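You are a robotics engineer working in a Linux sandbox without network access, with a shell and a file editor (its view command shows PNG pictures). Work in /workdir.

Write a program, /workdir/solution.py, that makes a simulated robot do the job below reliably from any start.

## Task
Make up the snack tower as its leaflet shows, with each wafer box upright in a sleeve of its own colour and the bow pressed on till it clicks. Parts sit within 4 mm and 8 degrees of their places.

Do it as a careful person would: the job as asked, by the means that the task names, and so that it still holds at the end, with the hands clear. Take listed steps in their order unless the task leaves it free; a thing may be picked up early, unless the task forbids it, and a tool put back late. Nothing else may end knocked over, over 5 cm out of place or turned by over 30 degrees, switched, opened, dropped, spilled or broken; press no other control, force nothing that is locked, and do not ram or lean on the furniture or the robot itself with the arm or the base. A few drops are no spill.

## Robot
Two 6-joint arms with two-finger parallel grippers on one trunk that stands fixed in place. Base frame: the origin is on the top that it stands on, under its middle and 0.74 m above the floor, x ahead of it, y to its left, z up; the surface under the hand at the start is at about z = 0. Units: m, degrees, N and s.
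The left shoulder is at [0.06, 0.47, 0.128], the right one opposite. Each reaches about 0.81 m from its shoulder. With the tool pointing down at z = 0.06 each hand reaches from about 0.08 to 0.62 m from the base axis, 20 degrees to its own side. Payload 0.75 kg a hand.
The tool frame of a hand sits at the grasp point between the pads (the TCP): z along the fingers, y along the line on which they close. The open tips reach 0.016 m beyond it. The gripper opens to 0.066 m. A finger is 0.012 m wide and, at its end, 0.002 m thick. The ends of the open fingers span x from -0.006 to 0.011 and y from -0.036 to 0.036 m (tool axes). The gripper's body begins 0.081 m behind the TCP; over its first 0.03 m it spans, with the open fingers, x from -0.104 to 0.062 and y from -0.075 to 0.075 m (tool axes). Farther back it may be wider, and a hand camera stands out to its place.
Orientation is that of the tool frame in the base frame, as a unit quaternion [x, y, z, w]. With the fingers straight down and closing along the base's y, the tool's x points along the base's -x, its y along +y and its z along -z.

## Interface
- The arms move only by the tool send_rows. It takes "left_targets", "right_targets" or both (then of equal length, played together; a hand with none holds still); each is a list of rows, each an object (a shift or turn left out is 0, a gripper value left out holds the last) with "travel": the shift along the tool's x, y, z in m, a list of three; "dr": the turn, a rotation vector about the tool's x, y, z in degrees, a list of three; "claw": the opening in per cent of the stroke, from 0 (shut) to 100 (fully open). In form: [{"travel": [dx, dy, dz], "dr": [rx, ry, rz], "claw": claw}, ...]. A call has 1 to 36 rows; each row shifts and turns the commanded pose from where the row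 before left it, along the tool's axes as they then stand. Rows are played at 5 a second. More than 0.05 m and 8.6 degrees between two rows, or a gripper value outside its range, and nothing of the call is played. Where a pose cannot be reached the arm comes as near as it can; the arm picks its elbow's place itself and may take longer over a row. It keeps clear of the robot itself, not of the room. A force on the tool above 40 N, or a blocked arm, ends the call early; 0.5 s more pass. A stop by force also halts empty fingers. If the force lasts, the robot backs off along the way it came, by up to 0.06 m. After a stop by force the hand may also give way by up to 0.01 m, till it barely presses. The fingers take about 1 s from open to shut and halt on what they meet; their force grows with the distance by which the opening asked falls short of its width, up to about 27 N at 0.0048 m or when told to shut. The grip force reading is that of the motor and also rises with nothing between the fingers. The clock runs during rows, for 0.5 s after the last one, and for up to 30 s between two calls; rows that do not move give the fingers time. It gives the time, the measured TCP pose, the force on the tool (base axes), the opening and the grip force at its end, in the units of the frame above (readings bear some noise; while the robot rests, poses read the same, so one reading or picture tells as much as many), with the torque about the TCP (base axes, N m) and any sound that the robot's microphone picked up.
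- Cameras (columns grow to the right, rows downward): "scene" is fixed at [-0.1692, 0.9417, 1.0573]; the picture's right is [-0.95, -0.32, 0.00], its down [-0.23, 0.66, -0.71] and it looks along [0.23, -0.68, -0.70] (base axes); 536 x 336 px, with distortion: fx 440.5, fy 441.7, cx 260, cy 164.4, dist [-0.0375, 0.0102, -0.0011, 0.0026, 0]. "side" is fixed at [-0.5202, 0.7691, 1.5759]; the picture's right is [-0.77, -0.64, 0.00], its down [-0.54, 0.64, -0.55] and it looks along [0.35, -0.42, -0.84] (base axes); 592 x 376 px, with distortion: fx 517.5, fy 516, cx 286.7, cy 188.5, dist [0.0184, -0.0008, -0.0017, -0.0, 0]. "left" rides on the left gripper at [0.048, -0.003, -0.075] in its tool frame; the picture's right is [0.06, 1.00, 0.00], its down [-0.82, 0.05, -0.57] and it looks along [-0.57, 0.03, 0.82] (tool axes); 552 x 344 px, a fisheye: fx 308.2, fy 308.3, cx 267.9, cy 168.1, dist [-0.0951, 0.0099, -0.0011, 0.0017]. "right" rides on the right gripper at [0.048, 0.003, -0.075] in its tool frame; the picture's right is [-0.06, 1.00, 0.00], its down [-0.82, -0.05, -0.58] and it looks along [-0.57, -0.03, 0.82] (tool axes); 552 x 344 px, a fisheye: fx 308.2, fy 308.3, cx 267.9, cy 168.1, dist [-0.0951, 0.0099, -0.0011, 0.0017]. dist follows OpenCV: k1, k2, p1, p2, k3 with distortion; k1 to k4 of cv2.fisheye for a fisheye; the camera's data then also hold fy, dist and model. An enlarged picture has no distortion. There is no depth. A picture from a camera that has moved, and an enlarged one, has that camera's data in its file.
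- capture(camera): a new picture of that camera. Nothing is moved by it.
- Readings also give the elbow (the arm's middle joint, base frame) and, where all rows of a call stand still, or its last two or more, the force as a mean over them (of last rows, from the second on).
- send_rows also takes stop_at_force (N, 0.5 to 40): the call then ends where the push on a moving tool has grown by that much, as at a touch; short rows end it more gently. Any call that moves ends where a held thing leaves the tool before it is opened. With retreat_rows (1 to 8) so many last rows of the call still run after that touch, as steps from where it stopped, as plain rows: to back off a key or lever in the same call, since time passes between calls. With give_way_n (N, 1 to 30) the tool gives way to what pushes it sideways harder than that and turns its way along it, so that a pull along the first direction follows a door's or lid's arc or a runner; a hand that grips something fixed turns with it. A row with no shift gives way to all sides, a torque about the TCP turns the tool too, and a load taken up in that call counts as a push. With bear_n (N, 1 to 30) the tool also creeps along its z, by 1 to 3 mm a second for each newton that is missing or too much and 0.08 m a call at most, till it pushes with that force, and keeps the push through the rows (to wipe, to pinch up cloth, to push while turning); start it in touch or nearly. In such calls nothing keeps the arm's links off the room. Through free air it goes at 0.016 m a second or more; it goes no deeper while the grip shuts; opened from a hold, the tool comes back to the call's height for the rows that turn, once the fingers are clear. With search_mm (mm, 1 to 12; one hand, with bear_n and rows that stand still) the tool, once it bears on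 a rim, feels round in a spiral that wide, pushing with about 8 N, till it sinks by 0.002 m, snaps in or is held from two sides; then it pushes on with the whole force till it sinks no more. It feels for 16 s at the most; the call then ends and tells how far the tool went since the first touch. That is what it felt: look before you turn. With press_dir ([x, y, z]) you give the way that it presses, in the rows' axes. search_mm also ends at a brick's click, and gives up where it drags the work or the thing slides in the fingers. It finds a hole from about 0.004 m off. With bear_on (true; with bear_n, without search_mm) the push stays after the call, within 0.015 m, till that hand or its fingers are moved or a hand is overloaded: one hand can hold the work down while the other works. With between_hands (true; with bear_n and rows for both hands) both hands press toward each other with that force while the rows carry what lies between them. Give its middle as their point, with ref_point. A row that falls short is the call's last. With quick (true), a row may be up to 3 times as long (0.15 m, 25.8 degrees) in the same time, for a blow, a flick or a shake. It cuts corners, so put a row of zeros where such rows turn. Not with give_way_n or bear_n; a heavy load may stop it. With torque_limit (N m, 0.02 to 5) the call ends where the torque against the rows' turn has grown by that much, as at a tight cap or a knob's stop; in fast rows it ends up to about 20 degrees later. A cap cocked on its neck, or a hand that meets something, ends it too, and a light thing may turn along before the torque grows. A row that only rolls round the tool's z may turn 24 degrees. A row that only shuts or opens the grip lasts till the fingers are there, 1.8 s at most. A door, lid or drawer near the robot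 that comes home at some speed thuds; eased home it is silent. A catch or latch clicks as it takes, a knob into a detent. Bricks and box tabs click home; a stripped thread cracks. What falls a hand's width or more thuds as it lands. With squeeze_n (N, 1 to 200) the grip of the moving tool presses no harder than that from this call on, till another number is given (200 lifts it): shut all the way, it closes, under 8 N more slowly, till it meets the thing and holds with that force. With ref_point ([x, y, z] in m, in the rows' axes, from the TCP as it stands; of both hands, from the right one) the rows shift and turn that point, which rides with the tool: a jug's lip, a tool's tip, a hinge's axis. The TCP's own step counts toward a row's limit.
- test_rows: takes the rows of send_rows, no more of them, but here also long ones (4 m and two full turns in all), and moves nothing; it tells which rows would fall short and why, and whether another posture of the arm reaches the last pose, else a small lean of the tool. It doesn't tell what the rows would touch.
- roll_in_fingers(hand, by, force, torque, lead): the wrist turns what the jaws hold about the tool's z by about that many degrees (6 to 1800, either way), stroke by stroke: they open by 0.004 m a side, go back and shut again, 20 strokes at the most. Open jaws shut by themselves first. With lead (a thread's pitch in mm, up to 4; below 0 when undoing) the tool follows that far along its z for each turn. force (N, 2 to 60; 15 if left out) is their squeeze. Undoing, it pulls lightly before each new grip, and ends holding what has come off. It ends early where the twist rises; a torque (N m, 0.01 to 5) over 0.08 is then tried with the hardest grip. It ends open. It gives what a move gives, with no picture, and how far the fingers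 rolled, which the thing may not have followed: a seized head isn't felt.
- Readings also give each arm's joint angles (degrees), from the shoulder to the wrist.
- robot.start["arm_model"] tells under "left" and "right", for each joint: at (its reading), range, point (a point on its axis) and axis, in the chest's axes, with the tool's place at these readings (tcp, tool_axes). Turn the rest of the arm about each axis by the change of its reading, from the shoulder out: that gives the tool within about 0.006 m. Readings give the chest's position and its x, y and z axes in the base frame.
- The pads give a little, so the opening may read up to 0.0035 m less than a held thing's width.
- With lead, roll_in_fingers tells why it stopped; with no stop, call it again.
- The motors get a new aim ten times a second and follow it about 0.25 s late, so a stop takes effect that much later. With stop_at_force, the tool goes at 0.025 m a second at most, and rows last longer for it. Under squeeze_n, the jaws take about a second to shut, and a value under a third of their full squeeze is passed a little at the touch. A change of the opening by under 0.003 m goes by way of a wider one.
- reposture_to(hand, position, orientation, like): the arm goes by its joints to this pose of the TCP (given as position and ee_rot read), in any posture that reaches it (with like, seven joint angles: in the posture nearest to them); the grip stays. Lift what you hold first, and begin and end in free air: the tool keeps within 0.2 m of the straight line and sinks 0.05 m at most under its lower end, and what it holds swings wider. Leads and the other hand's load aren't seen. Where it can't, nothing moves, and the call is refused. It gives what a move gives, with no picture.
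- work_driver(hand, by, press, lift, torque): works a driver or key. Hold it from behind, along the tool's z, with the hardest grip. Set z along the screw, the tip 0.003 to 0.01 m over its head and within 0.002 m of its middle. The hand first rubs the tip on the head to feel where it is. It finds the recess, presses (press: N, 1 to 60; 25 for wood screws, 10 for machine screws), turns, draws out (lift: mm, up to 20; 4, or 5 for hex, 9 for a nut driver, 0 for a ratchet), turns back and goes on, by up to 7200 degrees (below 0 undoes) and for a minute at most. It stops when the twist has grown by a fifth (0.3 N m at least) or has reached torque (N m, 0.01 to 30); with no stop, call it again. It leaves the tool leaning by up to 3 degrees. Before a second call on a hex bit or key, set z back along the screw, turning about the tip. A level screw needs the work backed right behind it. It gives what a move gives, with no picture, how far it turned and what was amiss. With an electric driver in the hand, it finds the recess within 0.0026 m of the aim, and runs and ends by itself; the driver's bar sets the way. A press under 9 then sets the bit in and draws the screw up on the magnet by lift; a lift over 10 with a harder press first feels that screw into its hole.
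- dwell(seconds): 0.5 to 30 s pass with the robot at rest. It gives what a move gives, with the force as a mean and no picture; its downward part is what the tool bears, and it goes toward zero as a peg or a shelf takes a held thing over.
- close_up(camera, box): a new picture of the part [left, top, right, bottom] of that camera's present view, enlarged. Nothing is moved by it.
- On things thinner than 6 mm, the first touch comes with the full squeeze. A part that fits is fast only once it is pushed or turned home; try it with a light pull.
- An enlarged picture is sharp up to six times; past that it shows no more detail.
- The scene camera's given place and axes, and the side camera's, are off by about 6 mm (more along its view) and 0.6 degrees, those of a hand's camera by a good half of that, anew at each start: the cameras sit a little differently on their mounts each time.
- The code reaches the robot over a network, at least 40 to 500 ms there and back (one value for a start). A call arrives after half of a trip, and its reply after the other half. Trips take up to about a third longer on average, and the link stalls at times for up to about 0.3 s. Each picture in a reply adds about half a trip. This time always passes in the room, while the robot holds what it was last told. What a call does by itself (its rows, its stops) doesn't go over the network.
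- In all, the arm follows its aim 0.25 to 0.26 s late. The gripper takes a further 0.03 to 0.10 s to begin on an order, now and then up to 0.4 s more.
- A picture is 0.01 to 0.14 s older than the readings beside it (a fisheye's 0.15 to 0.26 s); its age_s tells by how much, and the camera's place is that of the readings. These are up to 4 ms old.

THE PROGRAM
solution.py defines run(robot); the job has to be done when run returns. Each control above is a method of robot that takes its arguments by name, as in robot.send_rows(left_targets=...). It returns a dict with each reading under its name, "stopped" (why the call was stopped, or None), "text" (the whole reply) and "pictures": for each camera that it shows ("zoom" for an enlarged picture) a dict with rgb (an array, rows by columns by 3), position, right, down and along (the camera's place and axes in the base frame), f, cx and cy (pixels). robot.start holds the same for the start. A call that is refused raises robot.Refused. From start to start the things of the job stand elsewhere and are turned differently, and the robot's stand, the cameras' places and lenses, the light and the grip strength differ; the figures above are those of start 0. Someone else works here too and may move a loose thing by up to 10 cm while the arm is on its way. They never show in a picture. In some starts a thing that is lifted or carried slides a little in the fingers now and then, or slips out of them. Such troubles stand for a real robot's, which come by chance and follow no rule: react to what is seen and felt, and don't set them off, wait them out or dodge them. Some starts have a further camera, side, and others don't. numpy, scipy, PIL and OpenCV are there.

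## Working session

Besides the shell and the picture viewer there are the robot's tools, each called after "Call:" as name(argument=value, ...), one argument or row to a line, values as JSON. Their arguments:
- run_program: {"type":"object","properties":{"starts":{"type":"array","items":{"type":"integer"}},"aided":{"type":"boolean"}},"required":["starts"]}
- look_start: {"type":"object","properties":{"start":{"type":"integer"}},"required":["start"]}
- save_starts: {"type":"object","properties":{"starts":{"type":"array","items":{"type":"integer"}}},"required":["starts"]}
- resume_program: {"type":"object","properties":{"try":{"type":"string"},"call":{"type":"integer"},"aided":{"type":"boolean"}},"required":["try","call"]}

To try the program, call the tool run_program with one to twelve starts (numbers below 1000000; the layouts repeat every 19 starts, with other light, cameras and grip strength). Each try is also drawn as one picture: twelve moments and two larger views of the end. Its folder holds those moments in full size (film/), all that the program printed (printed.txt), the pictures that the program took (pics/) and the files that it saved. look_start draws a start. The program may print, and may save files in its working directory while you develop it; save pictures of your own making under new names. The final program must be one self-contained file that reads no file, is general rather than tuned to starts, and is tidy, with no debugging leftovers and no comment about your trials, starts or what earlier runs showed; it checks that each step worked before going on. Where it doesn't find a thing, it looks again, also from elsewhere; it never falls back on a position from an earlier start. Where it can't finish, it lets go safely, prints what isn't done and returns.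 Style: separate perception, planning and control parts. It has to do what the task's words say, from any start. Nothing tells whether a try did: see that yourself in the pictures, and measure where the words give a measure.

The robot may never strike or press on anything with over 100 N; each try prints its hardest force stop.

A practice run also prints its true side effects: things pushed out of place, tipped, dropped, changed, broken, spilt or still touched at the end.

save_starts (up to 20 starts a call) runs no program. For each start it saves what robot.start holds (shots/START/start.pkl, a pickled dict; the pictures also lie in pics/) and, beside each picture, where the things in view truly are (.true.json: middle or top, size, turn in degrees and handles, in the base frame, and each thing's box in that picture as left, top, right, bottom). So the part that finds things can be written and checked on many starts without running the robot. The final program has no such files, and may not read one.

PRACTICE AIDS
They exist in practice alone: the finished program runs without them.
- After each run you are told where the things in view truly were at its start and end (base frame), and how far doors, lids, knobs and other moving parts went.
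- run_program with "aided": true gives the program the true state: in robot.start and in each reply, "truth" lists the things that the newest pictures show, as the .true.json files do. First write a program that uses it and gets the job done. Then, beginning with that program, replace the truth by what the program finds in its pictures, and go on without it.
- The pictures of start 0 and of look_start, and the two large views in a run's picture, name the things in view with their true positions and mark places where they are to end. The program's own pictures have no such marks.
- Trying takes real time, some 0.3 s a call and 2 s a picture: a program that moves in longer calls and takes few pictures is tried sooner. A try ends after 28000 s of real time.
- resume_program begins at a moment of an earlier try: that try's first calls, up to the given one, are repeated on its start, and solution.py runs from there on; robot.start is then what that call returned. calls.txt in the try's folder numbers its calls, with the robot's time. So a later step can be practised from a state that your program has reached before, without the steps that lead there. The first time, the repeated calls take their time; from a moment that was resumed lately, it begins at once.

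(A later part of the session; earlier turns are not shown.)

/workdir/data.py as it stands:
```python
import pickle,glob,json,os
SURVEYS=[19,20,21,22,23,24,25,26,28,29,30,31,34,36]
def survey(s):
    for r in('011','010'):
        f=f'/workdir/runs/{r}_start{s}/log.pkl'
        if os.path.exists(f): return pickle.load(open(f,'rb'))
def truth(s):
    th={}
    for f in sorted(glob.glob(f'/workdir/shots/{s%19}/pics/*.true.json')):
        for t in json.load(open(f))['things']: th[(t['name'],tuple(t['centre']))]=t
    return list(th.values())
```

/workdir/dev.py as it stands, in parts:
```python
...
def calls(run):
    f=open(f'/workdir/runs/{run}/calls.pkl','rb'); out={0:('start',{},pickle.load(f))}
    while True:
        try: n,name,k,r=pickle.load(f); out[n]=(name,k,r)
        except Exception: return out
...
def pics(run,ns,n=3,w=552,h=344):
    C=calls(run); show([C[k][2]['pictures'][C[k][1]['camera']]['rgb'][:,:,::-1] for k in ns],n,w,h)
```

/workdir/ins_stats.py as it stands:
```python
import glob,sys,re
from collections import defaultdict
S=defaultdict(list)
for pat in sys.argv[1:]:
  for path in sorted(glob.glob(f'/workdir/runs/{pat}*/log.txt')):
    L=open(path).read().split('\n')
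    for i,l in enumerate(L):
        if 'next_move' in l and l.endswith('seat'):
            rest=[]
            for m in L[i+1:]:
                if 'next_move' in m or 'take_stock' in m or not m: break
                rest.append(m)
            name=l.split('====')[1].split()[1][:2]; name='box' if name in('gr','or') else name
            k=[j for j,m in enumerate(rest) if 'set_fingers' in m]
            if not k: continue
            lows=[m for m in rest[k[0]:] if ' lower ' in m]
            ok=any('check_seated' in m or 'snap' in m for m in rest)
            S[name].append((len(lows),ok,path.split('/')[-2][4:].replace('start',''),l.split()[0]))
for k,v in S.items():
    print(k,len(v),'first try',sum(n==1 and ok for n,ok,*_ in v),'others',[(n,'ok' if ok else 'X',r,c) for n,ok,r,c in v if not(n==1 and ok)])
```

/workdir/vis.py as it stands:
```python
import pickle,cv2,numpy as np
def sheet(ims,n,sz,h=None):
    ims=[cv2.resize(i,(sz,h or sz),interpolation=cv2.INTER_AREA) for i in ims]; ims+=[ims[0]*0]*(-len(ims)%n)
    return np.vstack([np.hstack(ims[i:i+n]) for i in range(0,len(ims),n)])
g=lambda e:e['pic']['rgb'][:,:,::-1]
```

View /workdir/runs/029_start114/film.png

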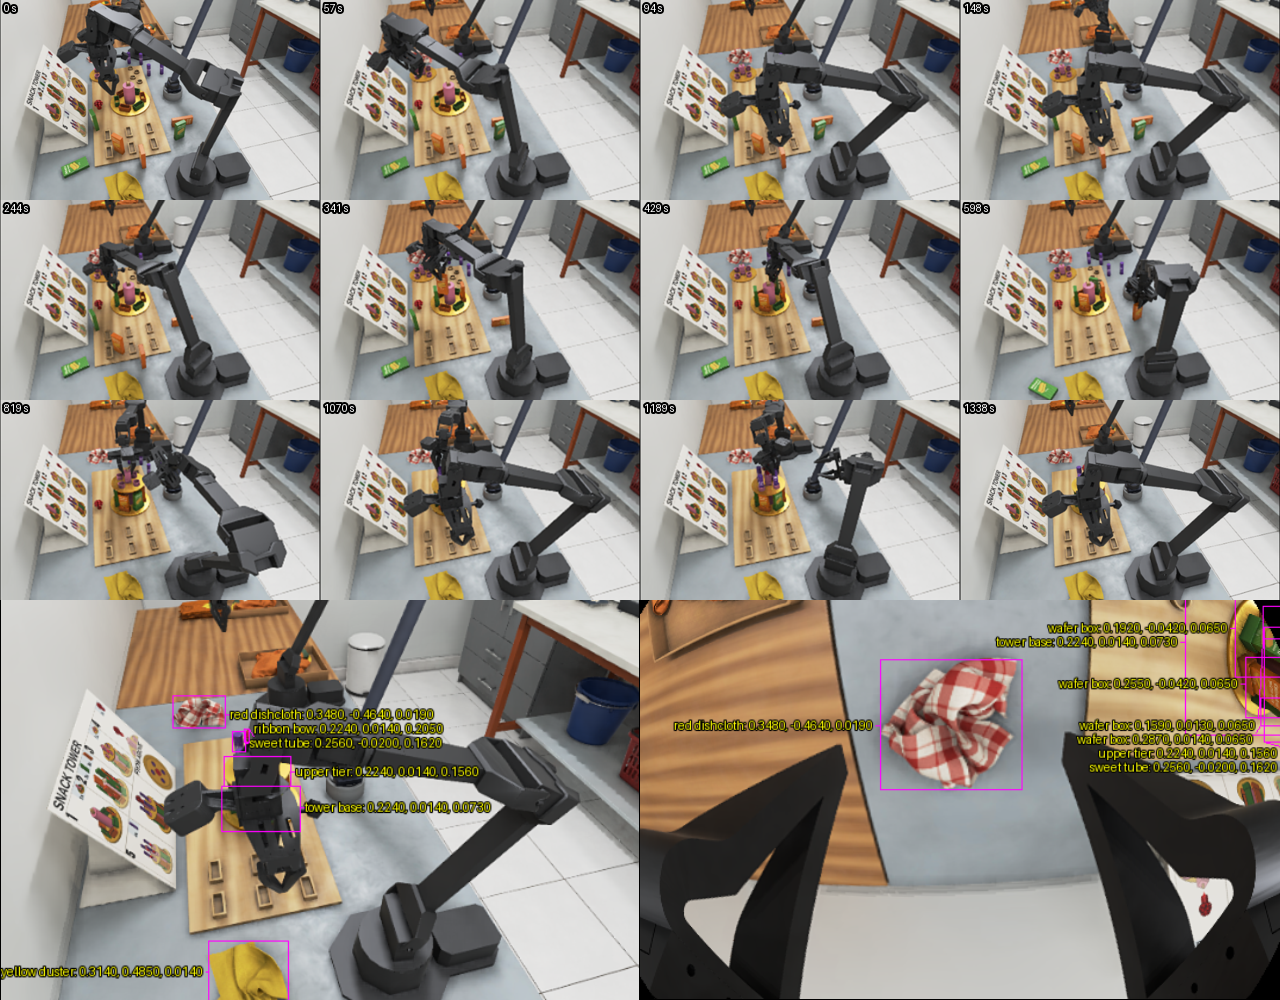

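Call:
run_program(
  starts=[115,116,117,118,120,124,125,127,128,130,131,132],
)

```text
start 115: the program ran to its end; ended at 1905 s after 934 calls; force stops 0; side effects: none; picture: runs/030_start115/film.png
truly, at the start (base frame, m): tower base middle [0.274, -0.035, 0.073], turned -90.0 degrees; wafer box middle [0.087, 0.205, 0.022], turned 7.0 degrees; wafer box middle [0.075, 0.255, 0.008], turned -89.0 degrees; wafer box middle [0.538, 0.292, 0.008], turned -83.0 degrees; wafer box middle [0.421, -0.019, 0.057], turned -100.0 degrees; wafer box middle [0.422, 0.356, 0.01], turned 165.0 degrees; wafer box middle [0.071, 0.105, 0.008], turned 107.0 degrees; upper tier middle [0.392, -0.343, 0.046], turned 92.0 degrees; sweet tube middle [0.278, 0.104, 0.047], turned -162.0 degrees; sweet tube middle [0.069, -0.165, 0.038], turned -60.0 degrees; sweet tube middle [0.425, -0.069, 0.047], turned -120.0 degrees; sweet tube middle [0.114, -0.317, 0.038], turned 38.0 degrees; ribbon bow middle [0.373, 0.15, 0.033], turned -154.0 degrees; tower kit board middle [0.309, -0.035, 0.011], turned -90.0 degrees; tower leaflet middle [0.579, -0.004, 0.133], turned -90.0 degrees; yellow duster middle [0.365, 0.435, 0.013]
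truly, at the end (base frame, m): tower base middle [0.273, -0.038, 0.073], turned -90.0 degrees; wafer box middle [0.305, 0.019, 0.065], turned 150.0 degrees; wafer box middle [0.338, -0.037, 0.065], turned 90.0 degrees; wafer box middle [0.306, -0.093, 0.065], turned -150.0 degrees; wafer box middle [0.241, 0.019, 0.065], turned -150.0 degrees; wafer box middle [0.21, -0.039, 0.065], turned -89.0 degrees; wafer box middle [0.242, -0.094, 0.065], turned -30.0 degrees; upper tier middle [0.273, -0.038, 0.156], turned -90.0 degrees; sweet tube middle [0.24, -0.005, 0.162], turned -150.0 degrees; sweet tube middle [0.306, -0.071, 0.162], turned 160.0 degrees; sweet tube middle [0.24, -0.071, 0.162], turned -119.0 degrees; sweet tube middle [0.307, -0.005, 0.162], turned 141.0 degrees; ribbon bow middle [0.273, -0.038, 0.205], turned -51.0 degrees; yellow duster middle [0.366, 0.434, 0.013]; red dishcloth middle [0.398, -0.514, 0.019]

start 116: the program ran to its end; ended at 1045 s after 653 calls; force stops 0; side effects: none; picture: runs/030_start116/film.png
truly, at the start (base frame, m): tower base middle [0.353, -0.012, 0.073], turned -85.0 degrees; wafer box middle [0.339, 0.401, 0.009], turned -177.0 degrees; wafer box middle [0.402, 0.274, 0.057], turned -47.0 degrees; wafer box middle [0.491, 0.233, 0.057], turned -128.0 degrees; wafer box middle [0.397, 0.13, 0.057], turned -102.0 degrees; wafer box middle [0.328, 0.194, 0.057], turned -94.0 degrees; wafer box middle [0.137, 0.278, 0.048], turned -104.0 degrees; upper tier middle [0.414, -0.21, 0.046], turned -90.0 degrees; sweet tube middle [0.154, -0.251, 0.038], turned 114.0 degrees; sweet tube middle [0.201, -0.327, 0.038], turned 89.0 degrees; sweet tube middle [0.37, -0.328, 0.038], turned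 -144.0 degrees; sweet tube middle [0.226, -0.217, 0.047], turned -34.0 degrees; ribbon bow middle [0.591, 0.326, 0.024], turned 50.0 degrees; tower kit board middle [0.359, 0.015, 0.011], turned -90.0 degrees; yellow duster middle [0.415, 0.485, 0.013]; tower leaflet middle [0.631, 0.001, 0.133], turned -92.0 degrees
truly, at the end (base frame, m): tower base middle [0.353, -0.012, 0.073], turned -85.0 degrees; wafer box middle [0.389, -0.066, 0.065], turned -145.0 degrees; wafer box middle [0.418, -0.008, 0.065], turned 94.0 degrees; wafer box middle [0.289, -0.017, 0.065], turned -86.0 degrees; wafer box middle [0.325, -0.07, 0.065], turned -25.0 degrees; wafer box middle [0.38, 0.046, 0.065], turned 154.0 degrees; wafer box middle [0.317, 0.041, 0.065], turned -145.0 degrees; upper tier middle [0.353, -0.012, 0.156], turned -176.0 degrees; sweet tube middle [0.319, 0.019, 0.162], turned 151.0 degrees; sweet tube middle [0.385, 0.023, 0.162], turned 52.0 degrees; sweet tube middle [0.389, -0.043, 0.162], turned -55.0 degrees; sweet tube middle [0.323, -0.047, 0.162], turned -36.0 degrees; ribbon bow middle [0.353, -0.012, 0.205], turned 7.0 degrees; yellow duster middle [0.415, 0.485, 0.013]; red dishcloth middle [0.448, -0.464, 0.019]; orange t-shirt middle [0.12, -0.746, 0.026]

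start 117: the program did not end by itself; ended at 187 s after 70 calls; force stops 0; side effects: none; picture: runs/030_start117/film.png
truly, at the start (base frame, m): tower base middle [0.274, -0.035, 0.073], turned -90.0 degrees; wafer box middle [0.411, 0.047, 0.057], turned -174.0 degrees; wafer box middle [0.122, 0.21, 0.013], turned 151.0 degrees; wafer box middle [0.048, 0.243, 0.008], turned -47.0 degrees; wafer box middle [0.179, 0.145, 0.057], turned 29.0 degrees; wafer box middle [0.515, 0.239, 0.048], turned 57.0 degrees; wafer box middle [0.393, 0.102, 0.057], turned 53.0 degrees; upper tier middle [0.364, -0.26, 0.046], turned -90.0 degrees; sweet tube middle [0.228, 0.098, 0.047], turned 103.0 degrees; sweet tube middle [0.191, -0.408, 0.011], turned -1.0 degrees; sweet tube middle [0.438, -0.128, 0.047], turned -127.0 degrees; sweet tube middle [0.115, -0.144, 0.038], turned -126.0 degrees; ribbon bow middle [0.422, -0.052, 0.033], turned -2.0 degrees; tower kit board middle [0.309, -0.035, 0.011], turned -90.0 degrees; tower leaflet middle [0.579, -0.029, 0.133], turned -92.0 degrees; yellow duster middle [0.365, 0.435, 0.014]
truly, at the end (base frame, m): tower base middle [0.274, -0.035, 0.073], turned -90.0 degrees; wafer box middle [0.411, 0.047, 0.057], turned -174.0 degrees; wafer box middle [0.122, 0.21, 0.013], turned 151.0 degrees; wafer box middle [0.048, 0.243, 0.008], turned -47.0 degrees; wafer box middle [0.179, 0.145, 0.057], turned 29.0 degrees; wafer box middle [0.515, 0.239, 0.048], turned 57.0 degrees; wafer box middle [0.393, 0.102, 0.057], turned 53.0 degrees; upper tier middle [0.364, -0.26, 0.046], turned -90.0 degrees; sweet tube middle [0.228, 0.098, 0.047], turned 103.0 degrees; sweet tube middle [0.191, -0.408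, 0.011], turned -1.0 degrees; sweet tube middle [0.438, -0.128, 0.047], turned -127.0 degrees; sweet tube middle [0.115, -0.144, 0.038], turned -126.0 degrees; ribbon bow middle [0.422, -0.052, 0.033], turned -2.0 degrees; yellow duster middle [0.365, 0.435, 0.014]; red dishcloth middle [0.398, -0.514, 0.019]

start 118: the program ran to its end; ended at 901 s after 515 calls; force stops 0; side effects: none; picture: runs/030_start118/film.png
truly, at the start (base frame, m): tower base middle [0.188, -0.007, 0.073], turned -103.0 degrees; wafer box middle [0.257, 0.269, 0.057], turned -155.0 degrees; wafer box middle [0.351, -0.008, 0.057], turned 99.0 degrees; wafer box middle [0.162, 0.157, 0.057], turned 80.0 degrees; wafer box middle [0.338, 0.22, 0.057], turned 58.0 degrees; wafer box middle [0.396, -0.117, 0.057], turned -154.0 degrees; wafer box middle [0.446, 0.175, 0.057], turned 79.0 degrees; upper tier middle [0.364, -0.26, 0.046], turned -90.0 degrees; sweet tube middle [0.078, -0.18, 0.038], turned 117.0 degrees; sweet tube middle [0.076, -0.269, 0.038], turned -66.0 degrees; sweet tube middle [0.415, -0.066, 0.047], turned -68.0 degrees; sweet tube middle [0.118, -0.359, 0.038], turned -166.0 degrees; ribbon bow middle [0.267, 0.155, 0.033], turned 12.0 degrees; tower kit board middle [0.309, -0.035, 0.011], turned -90.0 degrees; yellow duster middle [0.364, 0.435, 0.014]; tower leaflet middle [0.579, -0.026, 0.133], turned -91.0 degrees
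truly, at the end (base frame, m): tower base middle [0.188, -0.007, 0.073], turned -103.0 degrees; wafer box middle [0.232, 0.039, 0.065], turned -43.0 degrees; wafer box middle [0.251, -0.022, 0.065], turned -102.0 degrees; wafer box middle [0.126, 0.007, 0.065], turned -103.0 degrees; wafer box middle [0.145, -0.055, 0.065], turned -43.0 degrees; wafer box middle [0.208, -0.068, 0.065], turned -162.0 degrees; wafer box middle [0.169, 0.053, 0.065], turned 17.0 degrees; upper tier middle [0.189, -0.007, 0.156], turned -11.0 degrees; sweet tube middle [0.149, -0.033, 0.162], turned -7.0 degrees; sweet tube middle [0.214, -0.046, 0.162], turned -140.0 degrees; sweet tube middle [0.162, 0.032, 0.162], turned 4.0 degrees; sweet tube middle [0.227, 0.02, 0.162], turned -27.0 degrees; ribbon bow middle [0.189, -0.007, 0.205], turned -27.0 degrees; yellow duster middle [0.364, 0.435, 0.014]; red dishcloth middle [0.398, -0.514, 0.019]

start 120: the program ran to its end; ended at 1322 s after 659 calls; force stops 0; side effects: none; picture: runs/030_start120/film.png
truly, at the start (base frame, m): tower base middle [0.212, 0.002, 0.073], turned -169.0 degrees; wafer box middle [0.534, 0.306, 0.048], turned -108.0 degrees; wafer box middle [0.088, 0.327, 0.048], turned 105.0 degrees; wafer box middle [0.074, 0.139, 0.022], turned -89.0 degrees; wafer box middle [0.262, 0.254, 0.057], turned 142.0 degrees; wafer box middle [0.371, 0.11, 0.057], turned -164.0 degrees; wafer box middle [0.535, 0.239, 0.008], turned 85.0 degrees; upper tier middle [0.364, -0.26, 0.046], turned -90.0 degrees; sweet tube middle [0.168, -0.194, 0.047], turned -34.0 degrees; sweet tube middle [0.259, -0.186, 0.047], turned -156.0 degrees; sweet tube middle [0.452, -0.105, 0.047], turned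 -127.0 degrees; sweet tube middle [0.341, -0.374, 0.038], turned 104.0 degrees; ribbon bow middle [0.442, 0.114, 0.033], turned -91.0 degrees; tower kit board middle [0.309, -0.035, 0.011], turned -90.0 degrees; yellow duster middle [0.364, 0.435, 0.014]; tower leaflet middle [0.585, -0.039, 0.133], turned -90.0 degrees
truly, at the end (base frame, m): tower base middle [0.212, -0.001, 0.073], turned -169.0 degrees; wafer box middle [0.164, -0.043, 0.065], turned 131.0 degrees; wafer box middle [0.151, 0.021, 0.065], turned 71.0 degrees; wafer box middle [0.2, 0.062, 0.065], turned 11.0 degrees; wafer box middle [0.26, 0.041, 0.065], turned 131.0 degrees; wafer box middle [0.272, -0.022, 0.065], turned -109.0 degrees; wafer box middle [0.225, -0.064, 0.065], turned -169.0 degrees; upper tier middle [0.211, -0.001, 0.156], turned 100.0 degrees; sweet tube middle [0.173, 0.026, 0.162], turned 38.0 degrees; sweet tube middle [0.25, -0.028, 0.162], turned 81.0 degrees; sweet tube middle [0.185, -0.039, 0.162], turned -113.0 degrees; sweet tube middle [0.239, 0.037, 0.162], turned 135.0 degrees; ribbon bow middle [0.211, -0.001, 0.205], turned -113.0 degrees; yellow duster middle [0.364, 0.436, 0.013]; red dishcloth middle [0.398, -0.514, 0.019]

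start 124: the program ran to its end; ended at 1387 s after 602 calls; force stops 0; side effects: none; picture: runs/030_start124/film.png
truly, at the start (base frame, m): tower base middle [0.259, 0.046, 0.073], turned 165.0 degrees; wafer box middle [0.166, 0.203, 0.057], turned 42.0 degrees; wafer box middle [0.308, 0.41, 0.014], turned -17.0 degrees; wafer box middle [0.456, 0.266, 0.057], turned 124.0 degrees; wafer box middle [0.196, 0.393, 0.008], turned 5.0 degrees; wafer box middle [0.358, 0.301, 0.057], turned -113.0 degrees; wafer box middle [0.267, 0.219, 0.057], turned -82.0 degrees; upper tier middle [0.364, -0.21, 0.046], turned -90.0 degrees; sweet tube middle [0.182, -0.364, 0.011], turned -19.0 degrees; sweet tube middle [0.259, -0.237, 0.047], turned 94.0 degrees; sweet tube middle [0.215, -0.33, 0.038], turned -61.0 degrees; sweet tube middle [0.366, -0.324, 0.038], turned -27.0 degrees; ribbon bow middle [0.433, -0.081, 0.033], turned -152.0 degrees; tower kit board middle [0.309, 0.015, 0.011], turned -90.0 degrees; yellow duster middle [0.364, 0.486, 0.013]; tower leaflet middle [0.573, -0.015, 0.133], turned -90.0 degrees
truly, at the end (base frame, m): tower base middle [0.259, 0.045, 0.073], turned 165.0 degrees; wafer box middle [0.304, -0.001, 0.065], turned -135.0 degrees; wafer box middle [0.243, -0.017, 0.065], turned -16.0 degrees; wafer box middle [0.276, 0.106, 0.065], turned 165.0 degrees; wafer box middle [0.11, 0.423, 0.008], turned 5.0 degrees; wafer box middle [0.198, 0.028, 0.065], turned 105.0 degrees; wafer box middle [0.32, 0.062, 0.065], turned 105.0 degrees; upper tier middle [0.364, -0.21, 0.046], turned -90.0 degrees; sweet tube middle [0.182, -0.364, 0.011], turned -19.0 degrees; sweet tube middle [0.259, -0.237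, 0.047], turned 94.0 degrees; sweet tube middle [0.215, -0.33, 0.038], turned -61.0 degrees; sweet tube middle [0.366, -0.324, 0.038], turned -27.0 degrees; ribbon bow middle [0.433, -0.081, 0.033], turned -152.0 degrees; yellow duster middle [0.376, 0.489, 0.013]; red dishcloth middle [0.398, -0.464, 0.019]; orange t-shirt middle [0.07, -0.746, 0.026]

start 125: the program ran to its end; ended at 1220 s after 730 calls; force stops 0; side effects: none; picture: runs/030_start125/film.png
truly, at the start (base frame, m): tower base middle [0.218, -0.018, 0.073], turned -117.0 degrees; wafer box middle [0.37, 0.271, 0.057], turned -114.0 degrees; wafer box middle [0.178, 0.358, 0.02], turned -10.0 degrees; wafer box middle [0.09, 0.171, 0.048], turned -21.0 degrees; wafer box middle [0.194, 0.423, 0.008], turned 165.0 degrees; wafer box middle [0.427, 0.058, 0.057], turned -124.0 degrees; wafer box middle [0.5, 0.278, 0.048], turned 71.0 degrees; upper tier middle [0.364, -0.26, 0.046], turned -90.0 degrees; sweet tube middle [0.151, -0.368, 0.038], turned 90.0 degrees; sweet tube middle [0.307, -0.378, 0.038], turned 107.0 degrees; sweet tube middle [0.081, -0.268, 0.038], turned 33.0 degrees; sweet tube middle [0.223, -0.373, 0.038], turned -70.0 degrees; ribbon bow middle [0.285, 0.21, 0.033], turned 123.0 degrees; tower kit board middle [0.309, -0.035, 0.011], turned -90.0 degrees; tower leaflet middle [0.581, -0.044, 0.133], turned -89.0 degrees; yellow duster middle [0.364, 0.435, 0.014]
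truly, at the end (base frame, m): tower base middle [0.218, -0.02, 0.073], turned -117.0 degrees; wafer box middle [0.271, 0.013, 0.065], turned -57.0 degrees; wafer box middle [0.215, 0.044, 0.065], turned -177.0 degrees; wafer box middle [0.161, 0.009, 0.065], turned -117.0 degrees; wafer box middle [0.274, -0.05, 0.065], turned -117.0 degrees; wafer box middle [0.221, -0.085, 0.065], turned -177.0 degrees; wafer box middle [0.163, -0.055, 0.065], turned -57.0 degrees; upper tier middle [0.218, -0.02, 0.156], turned -118.0 degrees; sweet tube middle [0.204, 0.025, 0.162], turned -36.0 degrees; sweet tube middle [0.231, -0.065, 0.162], turned -45.0 degrees; sweet tube middle [0.263, -0.007, 0.162], turned -29.0 degrees; sweet tube middle [0.174, -0.033, 0.162], turned 116.0 degrees; ribbon bow middle [0.218, -0.02, 0.205], turned -17.0 degrees; yellow duster middle [0.365, 0.435, 0.013]; red dishcloth middle [0.398, -0.514, 0.019]

start 127: the program ran to its end; ended at 1680 s after 822 calls; force stops 0; side effects: none; picture: runs/030_start127/film.png
truly, at the start (base frame, m): tower base middle [0.272, 0.006, 0.073], turned -121.0 degrees; wafer box middle [0.141, 0.369, 0.048], turned 9.0 degrees; wafer box middle [0.027, 0.179, 0.048], turned 25.0 degrees; wafer box middle [0.217, 0.175, 0.057], turned -14.0 degrees; wafer box middle [-0.055, 0.126, 0.048], turned -97.0 degrees; wafer box middle [0.206, 0.335, 0.048], turned 103.0 degrees; wafer box middle [0.373, 0.368, 0.01], turned 163.0 degrees; upper tier middle [0.337, -0.224, 0.046], turned 93.0 degrees; sweet tube middle [0.239, -0.425, 0.038], turned -63.0 degrees; sweet tube middle [0.17, -0.373, 0.038], turned -64.0 degrees; sweet tube middle [0.116, -0.259, 0.047], turned -70.0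 degrees; sweet tube middle [0.032, -0.306, 0.038], turned 13.0 degrees; ribbon bow middle [0.512, 0.224, 0.024], turned 90.0 degrees; red dishcloth middle [0.348, -0.514, 0.019]; tower kit board middle [0.259, -0.035, 0.011], turned -90.0 degrees; tower leaflet middle [0.529, -0.035, 0.133], turned -90.0 degrees
truly, at the end (base frame, m): tower base middle [0.272, 0.005, 0.073], turned -120.0 degrees; wafer box middle [0.273, -0.06, 0.065], turned 180.0 degrees; wafer box middle [0.274, 0.068, 0.065], turned 180.0 degrees; wafer box middle [0.328, 0.036, 0.065], turned -60.0 degrees; wafer box middle [0.216, -0.027, 0.065], turned 120.0 degrees; wafer box middle [0.217, 0.037, 0.065], turned -120.0 degrees; wafer box middle [0.328, -0.028, 0.065], turned 60.0 degrees; upper tier middle [0.272, 0.005, 0.156], turned -122.0 degrees; sweet tube middle [0.226, -0.006, 0.162], turned 61.0 degrees; sweet tube middle [0.318, 0.015, 0.162], turned 50.0 degrees; sweet tube middle [0.282, -0.041, 0.162], turned 28.0 degrees; sweet tube middle [0.261, 0.051, 0.162], turned -108.0 degrees; ribbon bow middle [0.272, 0.005, 0.205], turned 68.0 degrees; yellow duster middle [0.315, 0.435, 0.013]; red dishcloth middle [0.348, -0.514, 0.019]

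start 128: the program ran to its end; ended at 1198 s after 599 calls; force stops 0; side effects: none; picture: runs/030_start128/film.png
truly, at the start (base frame, m): tower base middle [0.224, 0.015, 0.073], turned -90.0 degrees; wafer box middle [0.384, 0.333, 0.057], turned -163.0 degrees; wafer box middle [0.15, 0.143, 0.057], turned -19.0 degrees; wafer box middle [0.305, 0.271, 0.057], turned 160.0 degrees; wafer box middle [0.046, 0.154, 0.048], turned 14.0 degrees; wafer box middle [0.396, 0.183, 0.057], turned -95.0 degrees; wafer box middle [0.396, 0.059, 0.057], turned -13.0 degrees; upper tier middle [0.314, -0.21, 0.046], turned -90.0 degrees; sweet tube middle [0.195, -0.235, 0.047], turned -101.0 degrees; sweet tube middle [0.02, -0.197, 0.038], turned -114.0 degrees; sweet tube middle [0.154, -0.374, 0.038], turned -154.0 degrees; sweet tube middle [0.131, -0.35, 0.011], turned 1.0 degrees; ribbon bow middle [0.045, 0.258, 0.024], turned 164.0 degrees; red dishcloth middle [0.348, -0.464, 0.019]; yellow duster middle [0.315, 0.485, 0.014]; tower kit board middle [0.259, 0.015, 0.011], turned -90.0 degrees
truly, at the end (base frame, m): tower base middle [0.224, 0.014, 0.073], turned -90.0 degrees; wafer box middle [0.159, 0.013, 0.065], turned 90.0 degrees; wafer box middle [0.192, -0.042, 0.065], turned 150.0 degrees; wafer box middle [0.256, 0.07, 0.065], turned 150.0 degrees; wafer box middle [0.287, 0.015, 0.065], turned 90.0 degrees; wafer box middle [0.256, -0.042, 0.065], turned 30.0 degrees; wafer box middle [0.191, 0.069, 0.065], turned -149.0 degrees; upper tier middle [0.224, 0.014, 0.156], turned -178.0 degrees; sweet tube middle [0.192, -0.021, 0.162], turned -110.0 degrees; sweet tube middle [0.259, -0.018, 0.162], turned 94.0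 degrees; sweet tube middle [0.189, 0.046, 0.162], turned 111.0 degrees; sweet tube middle [0.255, 0.049, 0.162], turned 53.0 degrees; ribbon bow middle [0.224, 0.014, 0.205], turned -42.0 degrees; yellow duster middle [0.315, 0.485, 0.014]; red dishcloth middle [0.347, -0.465, 0.018]

start 130: the program ran to its end; ended at 1351 s after 671 calls; force stops 0; side effects: none; picture: runs/030_start130/film.png
truly, at the start (base frame, m): tower base middle [0.209, 0.006, 0.073], turned -176.0 degrees; wafer box middle [0.388, 0.055, 0.057], turned -83.0 degrees; wafer box middle [0.089, 0.203, 0.008], turned 102.0 degrees; wafer box middle [0.304, -0.129, 0.057], turned -178.0 degrees; wafer box middle [0.4, -0.047, 0.057], turned -106.0 degrees; wafer box middle [0.19, 0.278, 0.057], turned -161.0 degrees; wafer box middle [0.447, 0.281, 0.057], turned -14.0 degrees; upper tier middle [0.364, -0.26, 0.046], turned -90.0 degrees; sweet tube middle [0.086, -0.354, 0.038], turned 0.0 degrees; sweet tube middle [0.114, -0.238, 0.011], turned 89.0 degrees; sweet tube middle [0.239, -0.39, 0.038], turned 0.0 degrees; sweet tube middle [0.254, -0.445, 0.038], turned -10.0 degrees; ribbon bow middle [0.165, -0.14, 0.033], turned 178.0 degrees; tower kit board middle [0.309, -0.035, 0.011], turned -90.0 degrees; tower leaflet middle [0.576, -0.073, 0.133], turned -91.0 degrees; yellow duster middle [0.364, 0.435, 0.014]
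truly, at the end (base frame, m): tower base middle [0.209, 0.006, 0.073], turned -176.0 degrees; wafer box middle [0.205, 0.07, 0.065], turned 5.0 degrees; wafer box middle [0.213, -0.059, 0.065], turned -176.0 degrees; wafer box middle [0.267, -0.022, 0.065], turned 64.0 degrees; wafer box middle [0.152, 0.033, 0.065], turned -116.0 degrees; wafer box middle [0.156, -0.031, 0.065], turned 124.0 degrees; wafer box middle [0.262, 0.041, 0.065], turned -56.0 degrees; upper tier middle [0.209, 0.006, 0.156], turned 5.0 degrees; sweet tube middle [0.24, 0.041, 0.162], turned -138.0 degrees; sweet tube middle [0.173, 0.036, 0.162], turned -64.0 degrees; sweet tube middle [0.245, -0.025, 0.162], turned 171.0 degrees; sweet tube middle [0.178, -0.03, 0.162], turned 30.0 degrees; ribbon bow middle [0.209, 0.006, 0.205], turned -145.0 degrees; yellow duster middle [0.364, 0.435, 0.014]; red dishcloth middle [0.398, -0.514, 0.019]

start 131: the program ran to its end; ended at 1266 s after 776 calls; force stops 0; side effects: none; picture: runs/030_start131/film.png
truly, at the start (base frame, m): tower base middle [0.274, -0.035, 0.073], turned -90.0 degrees; wafer box middle [0.431, 0.019, 0.057], turned 78.0 degrees; wafer box middle [0.082, 0.114, 0.022], turned 1.0 degrees; wafer box middle [0.118, 0.358, 0.048], turned 32.0 degrees; wafer box middle [0.359, 0.186, 0.057], turned -73.0 degrees; wafer box middle [0.094, 0.307, 0.008], turned -148.0 degrees; wafer box middle [0.436, 0.167, 0.057], turned 114.0 degrees; upper tier middle [0.364, -0.26, 0.046], turned -90.0 degrees; sweet tube middle [0.221, -0.26, 0.047], turned -13.0 degrees; sweet tube middle [0.105, -0.173, 0.011], turned 90.0 degrees; sweet tube middle [0.178, -0.35, 0.047], turned 81.0 degrees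; sweet tube middle [0.325, -0.367, 0.038], turned 175.0 degrees; ribbon bow middle [0.421, -0.074, 0.033], turned -48.0 degrees; red dishcloth middle [0.398, -0.514, 0.019]; yellow duster middle [0.365, 0.435, 0.014]; tower kit board middle [0.309, -0.035, 0.011], turned -90.0 degrees
truly, at the end (base frame, m): tower base middle [0.274, -0.037, 0.073], turned -90.0 degrees; wafer box middle [0.21, -0.037, 0.065], turned 90.0 degrees; wafer box middle [0.242, -0.093, 0.065], turned -30.0 degrees; wafer box middle [0.306, 0.019, 0.065], turned 150.0 degrees; wafer box middle [0.243, 0.018, 0.065], turned -150.0 degrees; wafer box middle [0.306, -0.093, 0.065], turned 30.0 degrees; wafer box middle [0.338, -0.038, 0.065], turned -90.0 degrees; upper tier middle [0.273, -0.036, 0.156], turned -179.0 degrees; sweet tube middle [0.307, -0.07, 0.162], turned -89.0 degrees; sweet tube middle [0.307, -0.002, 0.162], turned 76.0 degrees; sweet tube middle [0.239, -0.003, 0.162], turned -70.0 degrees; sweet tube middle [0.24, -0.07, 0.162], turned -157.0 degrees; ribbon bow middle [0.273, -0.036, 0.205], turned -66.0 degrees; yellow duster middle [0.365, 0.435, 0.013]; red dishcloth middle [0.398, -0.514, 0.019]

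start 132: the program ran to its end; ended at 1078 s after 665 calls; force stops 0; side effects: none; picture: runs/030_start132/film.png
truly, at the start (base frame, m): tower base middle [0.288, 0.038, 0.073], turned 81.0 degrees; wafer box middle [0.449, 0.359, 0.048], turned -6.0 degrees; wafer box middle [0.228, 0.382, 0.048], turned -64.0 degrees; wafer box middle [0.173, 0.364, 0.048], turned -1.0 degrees; wafer box middle [0.507, 0.129, 0.057], turned 91.0 degrees; wafer box middle [0.225, 0.25, 0.057], turned 35.0 degrees; wafer box middle [0.137, 0.242, 0.048], turned -134.0 degrees; upper tier middle [0.416, -0.231, 0.046], turned -2.0 degrees; sweet tube middle [0.127, -0.295, 0.038], turned 170.0 degrees; sweet tube middle [0.287, -0.116, 0.047], turned 47.0 degrees; sweet tube middle [0.227, -0.351, 0.038], turned -16.0 degrees; sweet tube middle [0.174, -0.303, 0.038], turned -142.0 degrees; ribbon bow middle [0.455, 0.062, 0.033], turned 92.0 degrees; tower kit board middle [0.359, 0.015, 0.011], turned -90.0 degrees; tower leaflet middle [0.63, 0.069, 0.133], turned -90.0 degrees; yellow duster middle [0.414, 0.486, 0.014]
truly, at the end (base frame, m): tower base middle [0.288, 0.037, 0.073], turned 81.0 degrees; wafer box middle [0.248, -0.014, 0.065], turned 141.0 degrees; wafer box middle [0.225, 0.048, 0.065], turned -98.0 degrees; wafer box middle [0.352, 0.027, 0.065], turned 81.0 degrees; wafer box middle [0.312, -0.023, 0.065], turned -159.0 degrees; wafer box middle [0.266, 0.097, 0.065], turned -159.0 degrees; wafer box middle [0.328, 0.087, 0.065], turned -39.0 degrees; upper tier middle [0.288, 0.038, 0.156], turned 171.0 degrees; sweet tube middle [0.261, 0.076, 0.162], turned -14.0 degrees; sweet tube middle [0.25, 0.01, 0.162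], turned 27.0 degrees; sweet tube middle [0.326, 0.065, 0.162], turned -154.0 degrees; sweet tube middle [0.316, -0.001, 0.162], turned 151.0 degrees; ribbon bow middle [0.288, 0.038, 0.205], turned 67.0 degrees; yellow duster middle [0.414, 0.486, 0.014]; red dishcloth middle [0.448, -0.464, 0.019]; orange t-shirt middle [0.12, -0.746, 0.026]
```

```bash
cd /workdir; for d in runs/030_*; do echo == $d; grep -E "PRINT|STOP|REFUSED|END|Traceback|SOUND" $d/log.txt | cut -c1-200; done; python3 ins_stats.py 030; ls runs/030_start117; cat runs/030_start117/printed.txt | tail -20; tail -5 runs/030_start117/log.txt | cut -c1-400; tail -3 runs/030_start117/calls.txt
```

```text
== runs/030_start115
#148 t367 c69 PRINT Trying again: the fingers were held up above the green box. 
#156 t379 c70 PRINT Trying again: the fingers were held up above the green box. 
#164 t391 c72 PRINT Trying again: the fingers were held up above the green box. 
#429 t920 c142 PRINT Trying again: the green box does not show where it was. 
#502 t1089 c171 PRINT Trying again: the fingers did not close on the green box. 
#762 t1608 c241 SOUND heard: snap
#934 t1905 c272 END 111111111111 rss 370
== runs/030_start116
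#432 t717 c113 SOUND heard: snap
#653 t1045 c161 END 111111111111 rss 427
== runs/030_start117
== runs/030_start118
#353 t628 c94 SOUND heard: snap
#515 t901 c128 END 111111111111 rss 396
== runs/030_start120
#475 t969 c124 SOUND heard: snap
#659 t1322 c163 END 111111111111 rss 407
== runs/030_start124
#231 t462 c70 STOP send_rows stopped in row 6 (left hand): the held thing left the tool; the commanded pose is now the measured one
#231 t462 c70 PRINT Trying again: the left arm stopped: stopped in row 6 (left hand): the held thing left the tool; the commanded pose is now the measured one. 
#287 t605 c106 PRINT Trying again: the green box does not show where it was. 
#401 t843 c151 PRINT Trying again: no way is found to bring a green box to its place. 
#442 t938 c178 PRINT Trying again: no way is found to bring a green box to its place. 
#482 t1041 c202 PRINT Trying again: no way is found to bring a green box to its place. 
#522 t1141 c228 PRINT Trying again: no way is found to bring a green box to its place. 
#598 t1364 c294 PRINT Trying again: no way is found to bring a green box to its place. 
#602 t1387 c294 END 111110000000 rss 457
== runs/030_start125
#210 t370 c68 PRINT Trying again: the left arm finds no free way. 
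#567 t965 c156 SOUND heard: snap
#730 t1220 c187 END 111111111111 rss 396
== runs/030_start127
#210 t456 c103 PRINT Trying again: the orange box does not sit in its place. 
#361 t744 c152 PRINT Trying again: the fingers were held up above the orange box. 
#370 t761 c154 PRINT Trying again: the fingers were held up above the orange box. 
#379 t779 c156 PRINT Trying again: the fingers were held up above the orange box. 
#464 t1002 c215 PRINT Trying again: the fingers were held up above the orange box. 
#644 t1346 c260 SOUND heard: snap
#822 t1680 c304 END 111111111111 rss 499
== runs/030_start128
#371 t755 c96 SOUND heard: snap
#599 t1198 c143 END 111111111111 rss 407
== runs/030_start130
#374 t716 c95 PRINT Trying again: the upper tier does not sit in its place. 
#445 t903 c146 SOUND heard: snap
#582 t1145 c176 PRINT Trying again: the fingers were held up above the tube. 
#671 t1350 c207 END 111111111111 rss 404
== runs/030_start131
#447 t727 c107 STOP send_rows stopped in row 28 (right hand): the held thing left the tool; the commanded pose is now the measured one
#447 t727 c107 PRINT Trying again: the right arm stopped: stopped in row 28 (right hand): the held thing left the tool; the commanded pose is now the measured one. 
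#573 t963 c158 SOUND heard: snap
#776 t1266 c198 END 111111111111 rss 417
== runs/030_start132
#330 t523 c80 PRINT Trying again: the upper tier does not show where it was. 
#445 t745 c131 SOUND heard: snap
#665 t1077 c176 END 111111111111 rss 381
box 67 first try 62 others [(0, 'X', '115', '#491'), (2, 'ok', '124', '#349'), (1, 'X', '125', '#190'), (1, 'X', '127', '#175'), (2, 'ok', '132', '#263')]
up 11 first try 7 others [(2, 'ok', '115', '#671'), (3, 'ok', '120', '#364'), (1, 'X', '130', '#332'), (1, 'X', '131', '#434')]
bo 10 first try 10 others []
tu 40 first try 39 others [(2, 'ok', '116', '#504')]
calls.pkl
calls.txt
film
film.png
log.txt
pics
printed.txt
solution.py
#70 t186 c27 calibrate ['[-1.0 0.6 -0.3 3.2 -0.2 -2.6]', '[1.9 0.9 -0.5 -6.1 0.0 -1.9]']
#70 t186 c32 review_tower q0.52 n3303 
68 179.5 s send_rows
69 180.0 s capture
70 186.4 s send_rows
```

```bash
cd /workdir; sed -n '1,400p' runs/030_start124/log.txt | cut -c1-330 | grep -vE "sight_host|set_fingers" | tail -75
```

```text
#145 t320 c59 check_seated q0.74 n35 miss [0.4 -0.4 -1.8] 
#145 t320 c59 next_move ==== left or[458.1 270.5 56.5] w16 lean4 cost0.9 -> [280.0 110.8 64.4] seat
#149 t329 c60 confirm or[458.1 270.5 56.5] True q0.88 n62 [-0.4 -0.0 -1.1 0.1 -0.1 1.3]
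#153 t335 c60 lower left -0.4 n3 F[2.2 -0.7 3.4] op31.8 end [-0.7 -1.0]
#156 t339 c60 find_held q0.85 n51 [-0.5 -0.3 -3.4 -1.3 0.5 0.2] from [0.0 0.0 -2.7 0.0 0.1 0.0]
#158 t344 c61 find_held q0.83 n51 [-0.4 -0.3 -3.4 -1.2 0.2 0.1] from [-0.5 -0.3 -3.4 -1.3 0.5 0.2]
#160 t347 c62 find_held q0.73 n22 [-0.1 -0.3 -3.6 -1.2 -0.2 0.1] from [-0.4 -0.3 -3.4 -1.2 0.2 0.1]
#177 t368 c62 lower left -0.2 n16 F[2.3 -1.8 12.8] op15.2 rim26 16:1.5 12:1.8 9:2.2 4:1.2 4:0.9 4:0.1 0:0.4 -3:0.1 -6:0.1 -8:0.3 -12:0.4 -14:0.1 -18:0.6 -20:0.5 -24:0.7 -26:0.8 -26:1.1
#178 t368 c62 find_held q0.85 n13 [-0.1 -0.3 -3.6 -1.2 -0.5 0.1] from [-0.1 -0.3 -3.6 -1.2 -0.2 0.1]
#181 t374 c62 check_seated q0.73 n33 miss [0.1 -0.6 -0.0] 
#181 t374 c63 next_move ==== left or[167.4 204.1 56.5] w16 lean4 cost0.9 -> [307.7 2.3 64.5] seat
#185 t382 c63 confirm or[167.4 204.1 56.5] True q0.85 n62 [0.9 0.3 -0.9 0.0 -0.3 1.3]
#189 t388 c63 lower left -0.3 n3 F[-0.5 -0.6 3.6] op32.2 end [-0.8 0.7]
#192 t392 c63 find_held q0.84 n51 [-0.2 -0.2 -1.7 -1.2 0.0 -0.2] from [0.0 0.0 -1.1 0.0 -0.1 0.0]
#194 t401 c64 find_held q0.78 n46 [0.1 -0.2 -2.0 -1.2 -0.2 -0.3] from [-0.2 -0.2 -1.7 -1.2 0.0 -0.2]
#196 t404 c65 find_held q0.81 n21 [-0.2 -0.2 -1.7 -1.2 0.3 -0.2] from [0.1 -0.2 -2.0 -1.2 -0.2 -0.3]
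#212 t424 c65 lower left -0.7 n15 F[2.2 -2.6 11.4] op15.4 rim26 12:0.5 8:1.9 7:0.8 -1:0.5 -4:0.5 -4:1.1 -7:0.8 -11:0.8 -13:0.9 -16:1.0 -20:1.2 -23:1.0 -23:0.8 -25:1.1 -26:0.9 -26:2.2
#213 t424 c65 find_held q0.74 n14 [-0.8 -0.5 -1.3 -1.2 -0.0 -0.1] from [-0.2 -0.2 -1.7 -1.2 0.3 -0.2]
#216 t429 c65 check_seated q0.76 n34 miss [0.5 -0.9 -0.8] 
#221 t443 c68 confirm gr[308.8 412.8 14.1]L True q0.66 n118 [-1.0 0.4 -0.1 0.6 0.7 0.3]
#221 t443 c68 print_balance 0.68
#221 t443 c69 next_move ==== left gr[307.8 413.3 14.1]L w44 lean-45 cost2.2 -> [459.1 428.3 47.4] ground
#225 t452 c70 confirm gr[307.8 413.3 14.1]L True q0.58 n55 [0.3 -0.9 0.3 0.2 -0.2 -0.1]
#229 t458 c70 lower left -0.3 n3 F[1.4 1.4 2.8] op60.3 end [0.0 -1.4]
#231 t462 c70 STOP send_rows stopped in row 6 (left hand): the held thing left the tool; the commanded pose is now the measured one
#231 t462 c70 PRINT Trying again: the left arm stopped: stopped in row 6 (left hand): the held thing left the tool; the commanded pose is now the measured one. 
#235 t468 c71 lower left 10.3 n2 F[-2.1 2.4 15.3] op0.0 end [1.6 -0.4]
#278 t570 c90 review_tower q0.60 n3027 0.80 0.95 0.82 0.97
#278 t570 c99 take_stock base [261.2 46.8 9.9] 165.5; gr[194.6 395.0 9.4]L tu[187.9 -360.6 12.7]L tu[220.4 -329.4 38.0] tu[371.0 -320.4 38.0] tu[263.3 -234.9 47.0] up[367.9 -207.0 45.5] bo[436.4 -78.3 32.0] gr[280.5 419.0 8.6]L missing [0, 0, 0, 0, 0] filled 101110000000
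#283 t595 c103 confirm gr[194.6 395.0 9.4]L True q0.64 n139 [1.0 0.3 -2.1 1.6 -1.0 0.4]
#283 t595 c103 print_balance 0.63
#283 t595 c105 next_move ==== left gr[195.6 395.2 8.2]L w44 lean90 cost3.8 -> [69.1 273.7 7.9] ground
#287 t605 c106 confirm gr[195.6 395.2 8.2]L False q0.06 n28 [1.9 0.2 0.1 0.3 -1.4 -3.0]
#287 t605 c106 PRINT Trying again: the green box does not show where it was. 
#329 t703 c123 review_tower q0.60 n2564 0.95 0.98 0.87 0.98
#329 t703 c128 confirm gr[195.6 395.2 8.2]L False q0.16 n230 [71.5 19.7 0.4 -2.9 5.5 -2.2]
#329 t703 c135 take_stock base [261.3 46.8 9.1] 165.4; tu[188.1 -363.9 11.2]L tu[220.3 -329.3 38.0] tu[371.3 -321.9 38.0] tu[263.6 -235.8 47.0] up[368.5 -207.8 45.5] bo[437.4 -78.4 32.0] gr[281.0 419.4 8.4]L gr[108.3 424.6 10.8]L missing [0, 0, 0, 0, 0] filled 101110000000
#329 t703 c136 next_move ==== left gr[281.0 419.4 8.4]L w44 lean45 cost4.4 -> [238.0 466.4 47.3] ground
#333 t729 c137 confirm gr[281.0 419.4 8.4]L True q0.92 n36 [1.2 -0.3 -1.4 0.4 -0.2 0.2]
#337 t735 c137 lower left 0.4 n3 F[3.3 1.9 5.7] op60.3 end [-0.5 1.1]
#340 t739 c137 find_held q0.74 n50 [-0.6 0.1 0.2 0.1 0.2 -0.0] from [-0.4 0.0 0.3 0.0 0.3 0.0]
#342 t746 c139 find_held q0.58 n50 [-0.5 0.1 0.1 0.0 0.4 -0.0] from [-0.6 0.1 0.2 0.1 0.2 -0.0]
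#347 t753 c139 lower left -0.2 n4 F[2.9 -0.5 12.3] op43.0 end [-0.5 -1.0]
#349 t757 c139 next_move ==== left gr[238.0 466.4 47.3] w16 lean4 cost0.9 -> [245.0 -15.6 64.5] seat
#353 t766 c140 confirm gr[238.0 466.4 47.3] True q0.86 n62 [1.1 -0.6 -0.9 0.1 -0.2 0.2]
#357 t772 c140 lower left 0.6 n3 F[-0.5 0.0 3.4] op32.3 end [-0.1 -0.2]
#360 t776 c140 find_held q0.80 n51 [-0.4 -0.0 0.4 -0.5 0.1 -0.3] from [0.2 0.0 0.3 0.0 -0.2 0.0]
#362 t782 c142 find_held q0.39 n43 [0.3 -0.0 -0.4 -0.5 -0.8 -0.3] from [-0.4 -0.0 0.4 -0.5 0.1 -0.3]
#364 t786 c143 find_held q0.61 n20 [-0.1 -0.1 0.2 -0.5 -2.0 -0.3] from [0.3 -0.0 -0.4 -0.5 -0.8 -0.3]
#371 t795 c143 lower left 23.9 n6 F[1.1 -6.2 13.5] op15.5 rim26 12:0.5 10:0.2 6:0.1 2:1.0 2:0.5 -1:0.5 -2:2.5
#374 t799 c144 find_held q0.38 n47 [-0.2 0.0 -0.3 -0.0 0.2 -0.3] from [-0.1 -0.1 0.2 -0.5 -2.0 -0.3]
#376 t802 c145 find_held q0.51 n20 [-0.3 0.1 -0.2 0.0 -0.5 -0.4] from [-0.2 0.0 -0.3 -0.0 0.2 -0.3]
#392 t823 c145 lower left -0.8 n15 F[1.7 -3.7 12.1] op15.5 rim26 13:1.1 8:0.8 7:1.1 3:0.7 1:0.9 -4:1.7 -5:2.1 -10:2.2 -11:2.1 -13:2.2 -15:2.1 -18:2.1 -22:2.1 -25:2.0 -26:1.5 -26:1.8
#393 t823 c146 find_held q0.53 n16 [0.3 0.2 -0.7 0.0 -1.5 -0.4] from [-0.3 0.1 -0.2 0.0 -0.5 -0.4]
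#396 t828 c146 check_seated q0.75 n27 miss [0.2 -0.9 -0.9] 
#401 t843 c150 confirm gr[108.3 424.6 10.8]L True q0.35 n122 [2.8 0.3 -3.8 -2.2 -2.9 -0.9]
#401 t843 c150 print_balance 0.36
#401 t843 c151 PRINT Trying again: no way is found to bring a green box to its place. 
#442 t938 c167 review_tower q0.58 n2968 0.98 0.74 0.91 0.78 0.99
#442 t938 c177 take_stock base [261.9 46.1 10.2] 165.6; tu[188.1 -361.2 11.5]L tu[220.6 -326.8 38.0] tu[372.0 -319.8 38.0] tu[263.9 -233.2 47.0] up[369.1 -205.3 45.5] bo[437.4 -79.2 32.0] gr[110.0 424.3 11.2]L missing [0, 0, 0, 0, 0] filled 111110000000
#442 t938 c178 PRINT Trying again: no way is found to bring a green box to its place. 
#482 t1041 c193 review_tower q0.49 n2625 0.94 0.76 0.94 0.78 0.98
#482 t1041 c201 take_stock base [263.1 47.9 9.9] 165.5; tu[189.4 -363.2 12.4]L tu[220.0 -329.2 38.0] tu[373.3 -320.9 38.0] tu[264.4 -235.3 47.0] up[369.9 -206.3 45.5] bo[438.2 -78.4 32.0] gr[110.2 425.3 8.2]L missing [0, 0, 0, 0, 0] filled 111110000000
#482 t1041 c202 PRINT Trying again: no way is found to bring a green box to its place. 
#522 t1141 c217 review_tower q0.54 n3012 0.83 0.83 0.98 0.88 0.99
#522 t1141 c227 confirm gr[110.2 425.3 8.2]L True q0.40 n241 [-0.3 -1.8 5.5 3.9 3.9 1.4]
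#522 t1141 c227 take_stock base [262.3 46.4 10.1] 165.2; tu[188.7 -361.9 12.2]L tu[220.8 -329.5 38.0] tu[371.4 -320.5 38.0] tu[263.8 -235.4 47.0] up[368.3 -206.6 45.5] bo[436.0 -76.6 32.0] gr[109.9 423.6 13.1]L missing [0, 0, 0, 0, 0] filled 111110000000
#522 t1141 c228 PRINT Trying again: no way is found to bring a green box to its place. 
#562 t1251 c246 review_tower q0.52 n3257 0.92 0.81 0.96 0.83 0.96
#562 t1251 c258 confirm gr[109.9 423.6 13.1]L False q0.32 n396 [-2.5 -0.2 1.1 -2.9 15.5 1.0]
#562 t1251 c261 take_stock base [261.6 46.7 9.9] 165.4; tu[187.8 -362.7 11.2]L tu[220.2 -328.6 38.0] tu[372.5 -321.4 38.0] tu[263.7 -235.0 47.0] up[368.4 -207.3 45.5] bo[435.8 -77.8 32.0] missing [1, 0, 0, 0, 0] filled 111110000000
#598 t1364 c279 review_tower q0.51 n3152 0.97 0.66 0.85 0.93 0.97
#598 t1364 c294 take_stock base [261.9 46.6 10.4] 165.8; tu[188.6 -362.0 11.7]L tu[221.7 -328.3 38.0] tu[373.5 -320.7 38.0] tu[264.9 -234.7 47.0] up[370.3 -207.2 45.5] bo[438.5 -76.9 32.0] missing [1, 0, 0, 0, 0] filled 111110000000
#598 t1364 c294 PRINT Trying again: no way is found to bring a green box to its place. 
#602 t1387 c294 END 111110000000 rss 457
```

```bash
cd /workdir; export OMP_NUM_THREADS=1; python3 - <<'EOF'
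exec(open('/workdir/dev.py').read())
C=calls('030_start124'); print([n for n in C if C[n][0]=='capture' and 215<n<402])
pics('030_start124',[219,225,283,287,399,401],3)
EOF
```

```text
[216, 219, 221, 225, 243, 245, 247, 249, 251, 253, 255, 257, 259, 261, 263, 265, 267, 269, 271, 273, 275, 277, 281, 283, 287, 293, 295, 297, 299, 301, 303, 305, 307, 309, 311, 313, 315, 317, 319, 321, 323, 325, 327, 333, 340, 342, 353, 360, 362, 364, 374, 376, 393, 396, 399, 401]
```

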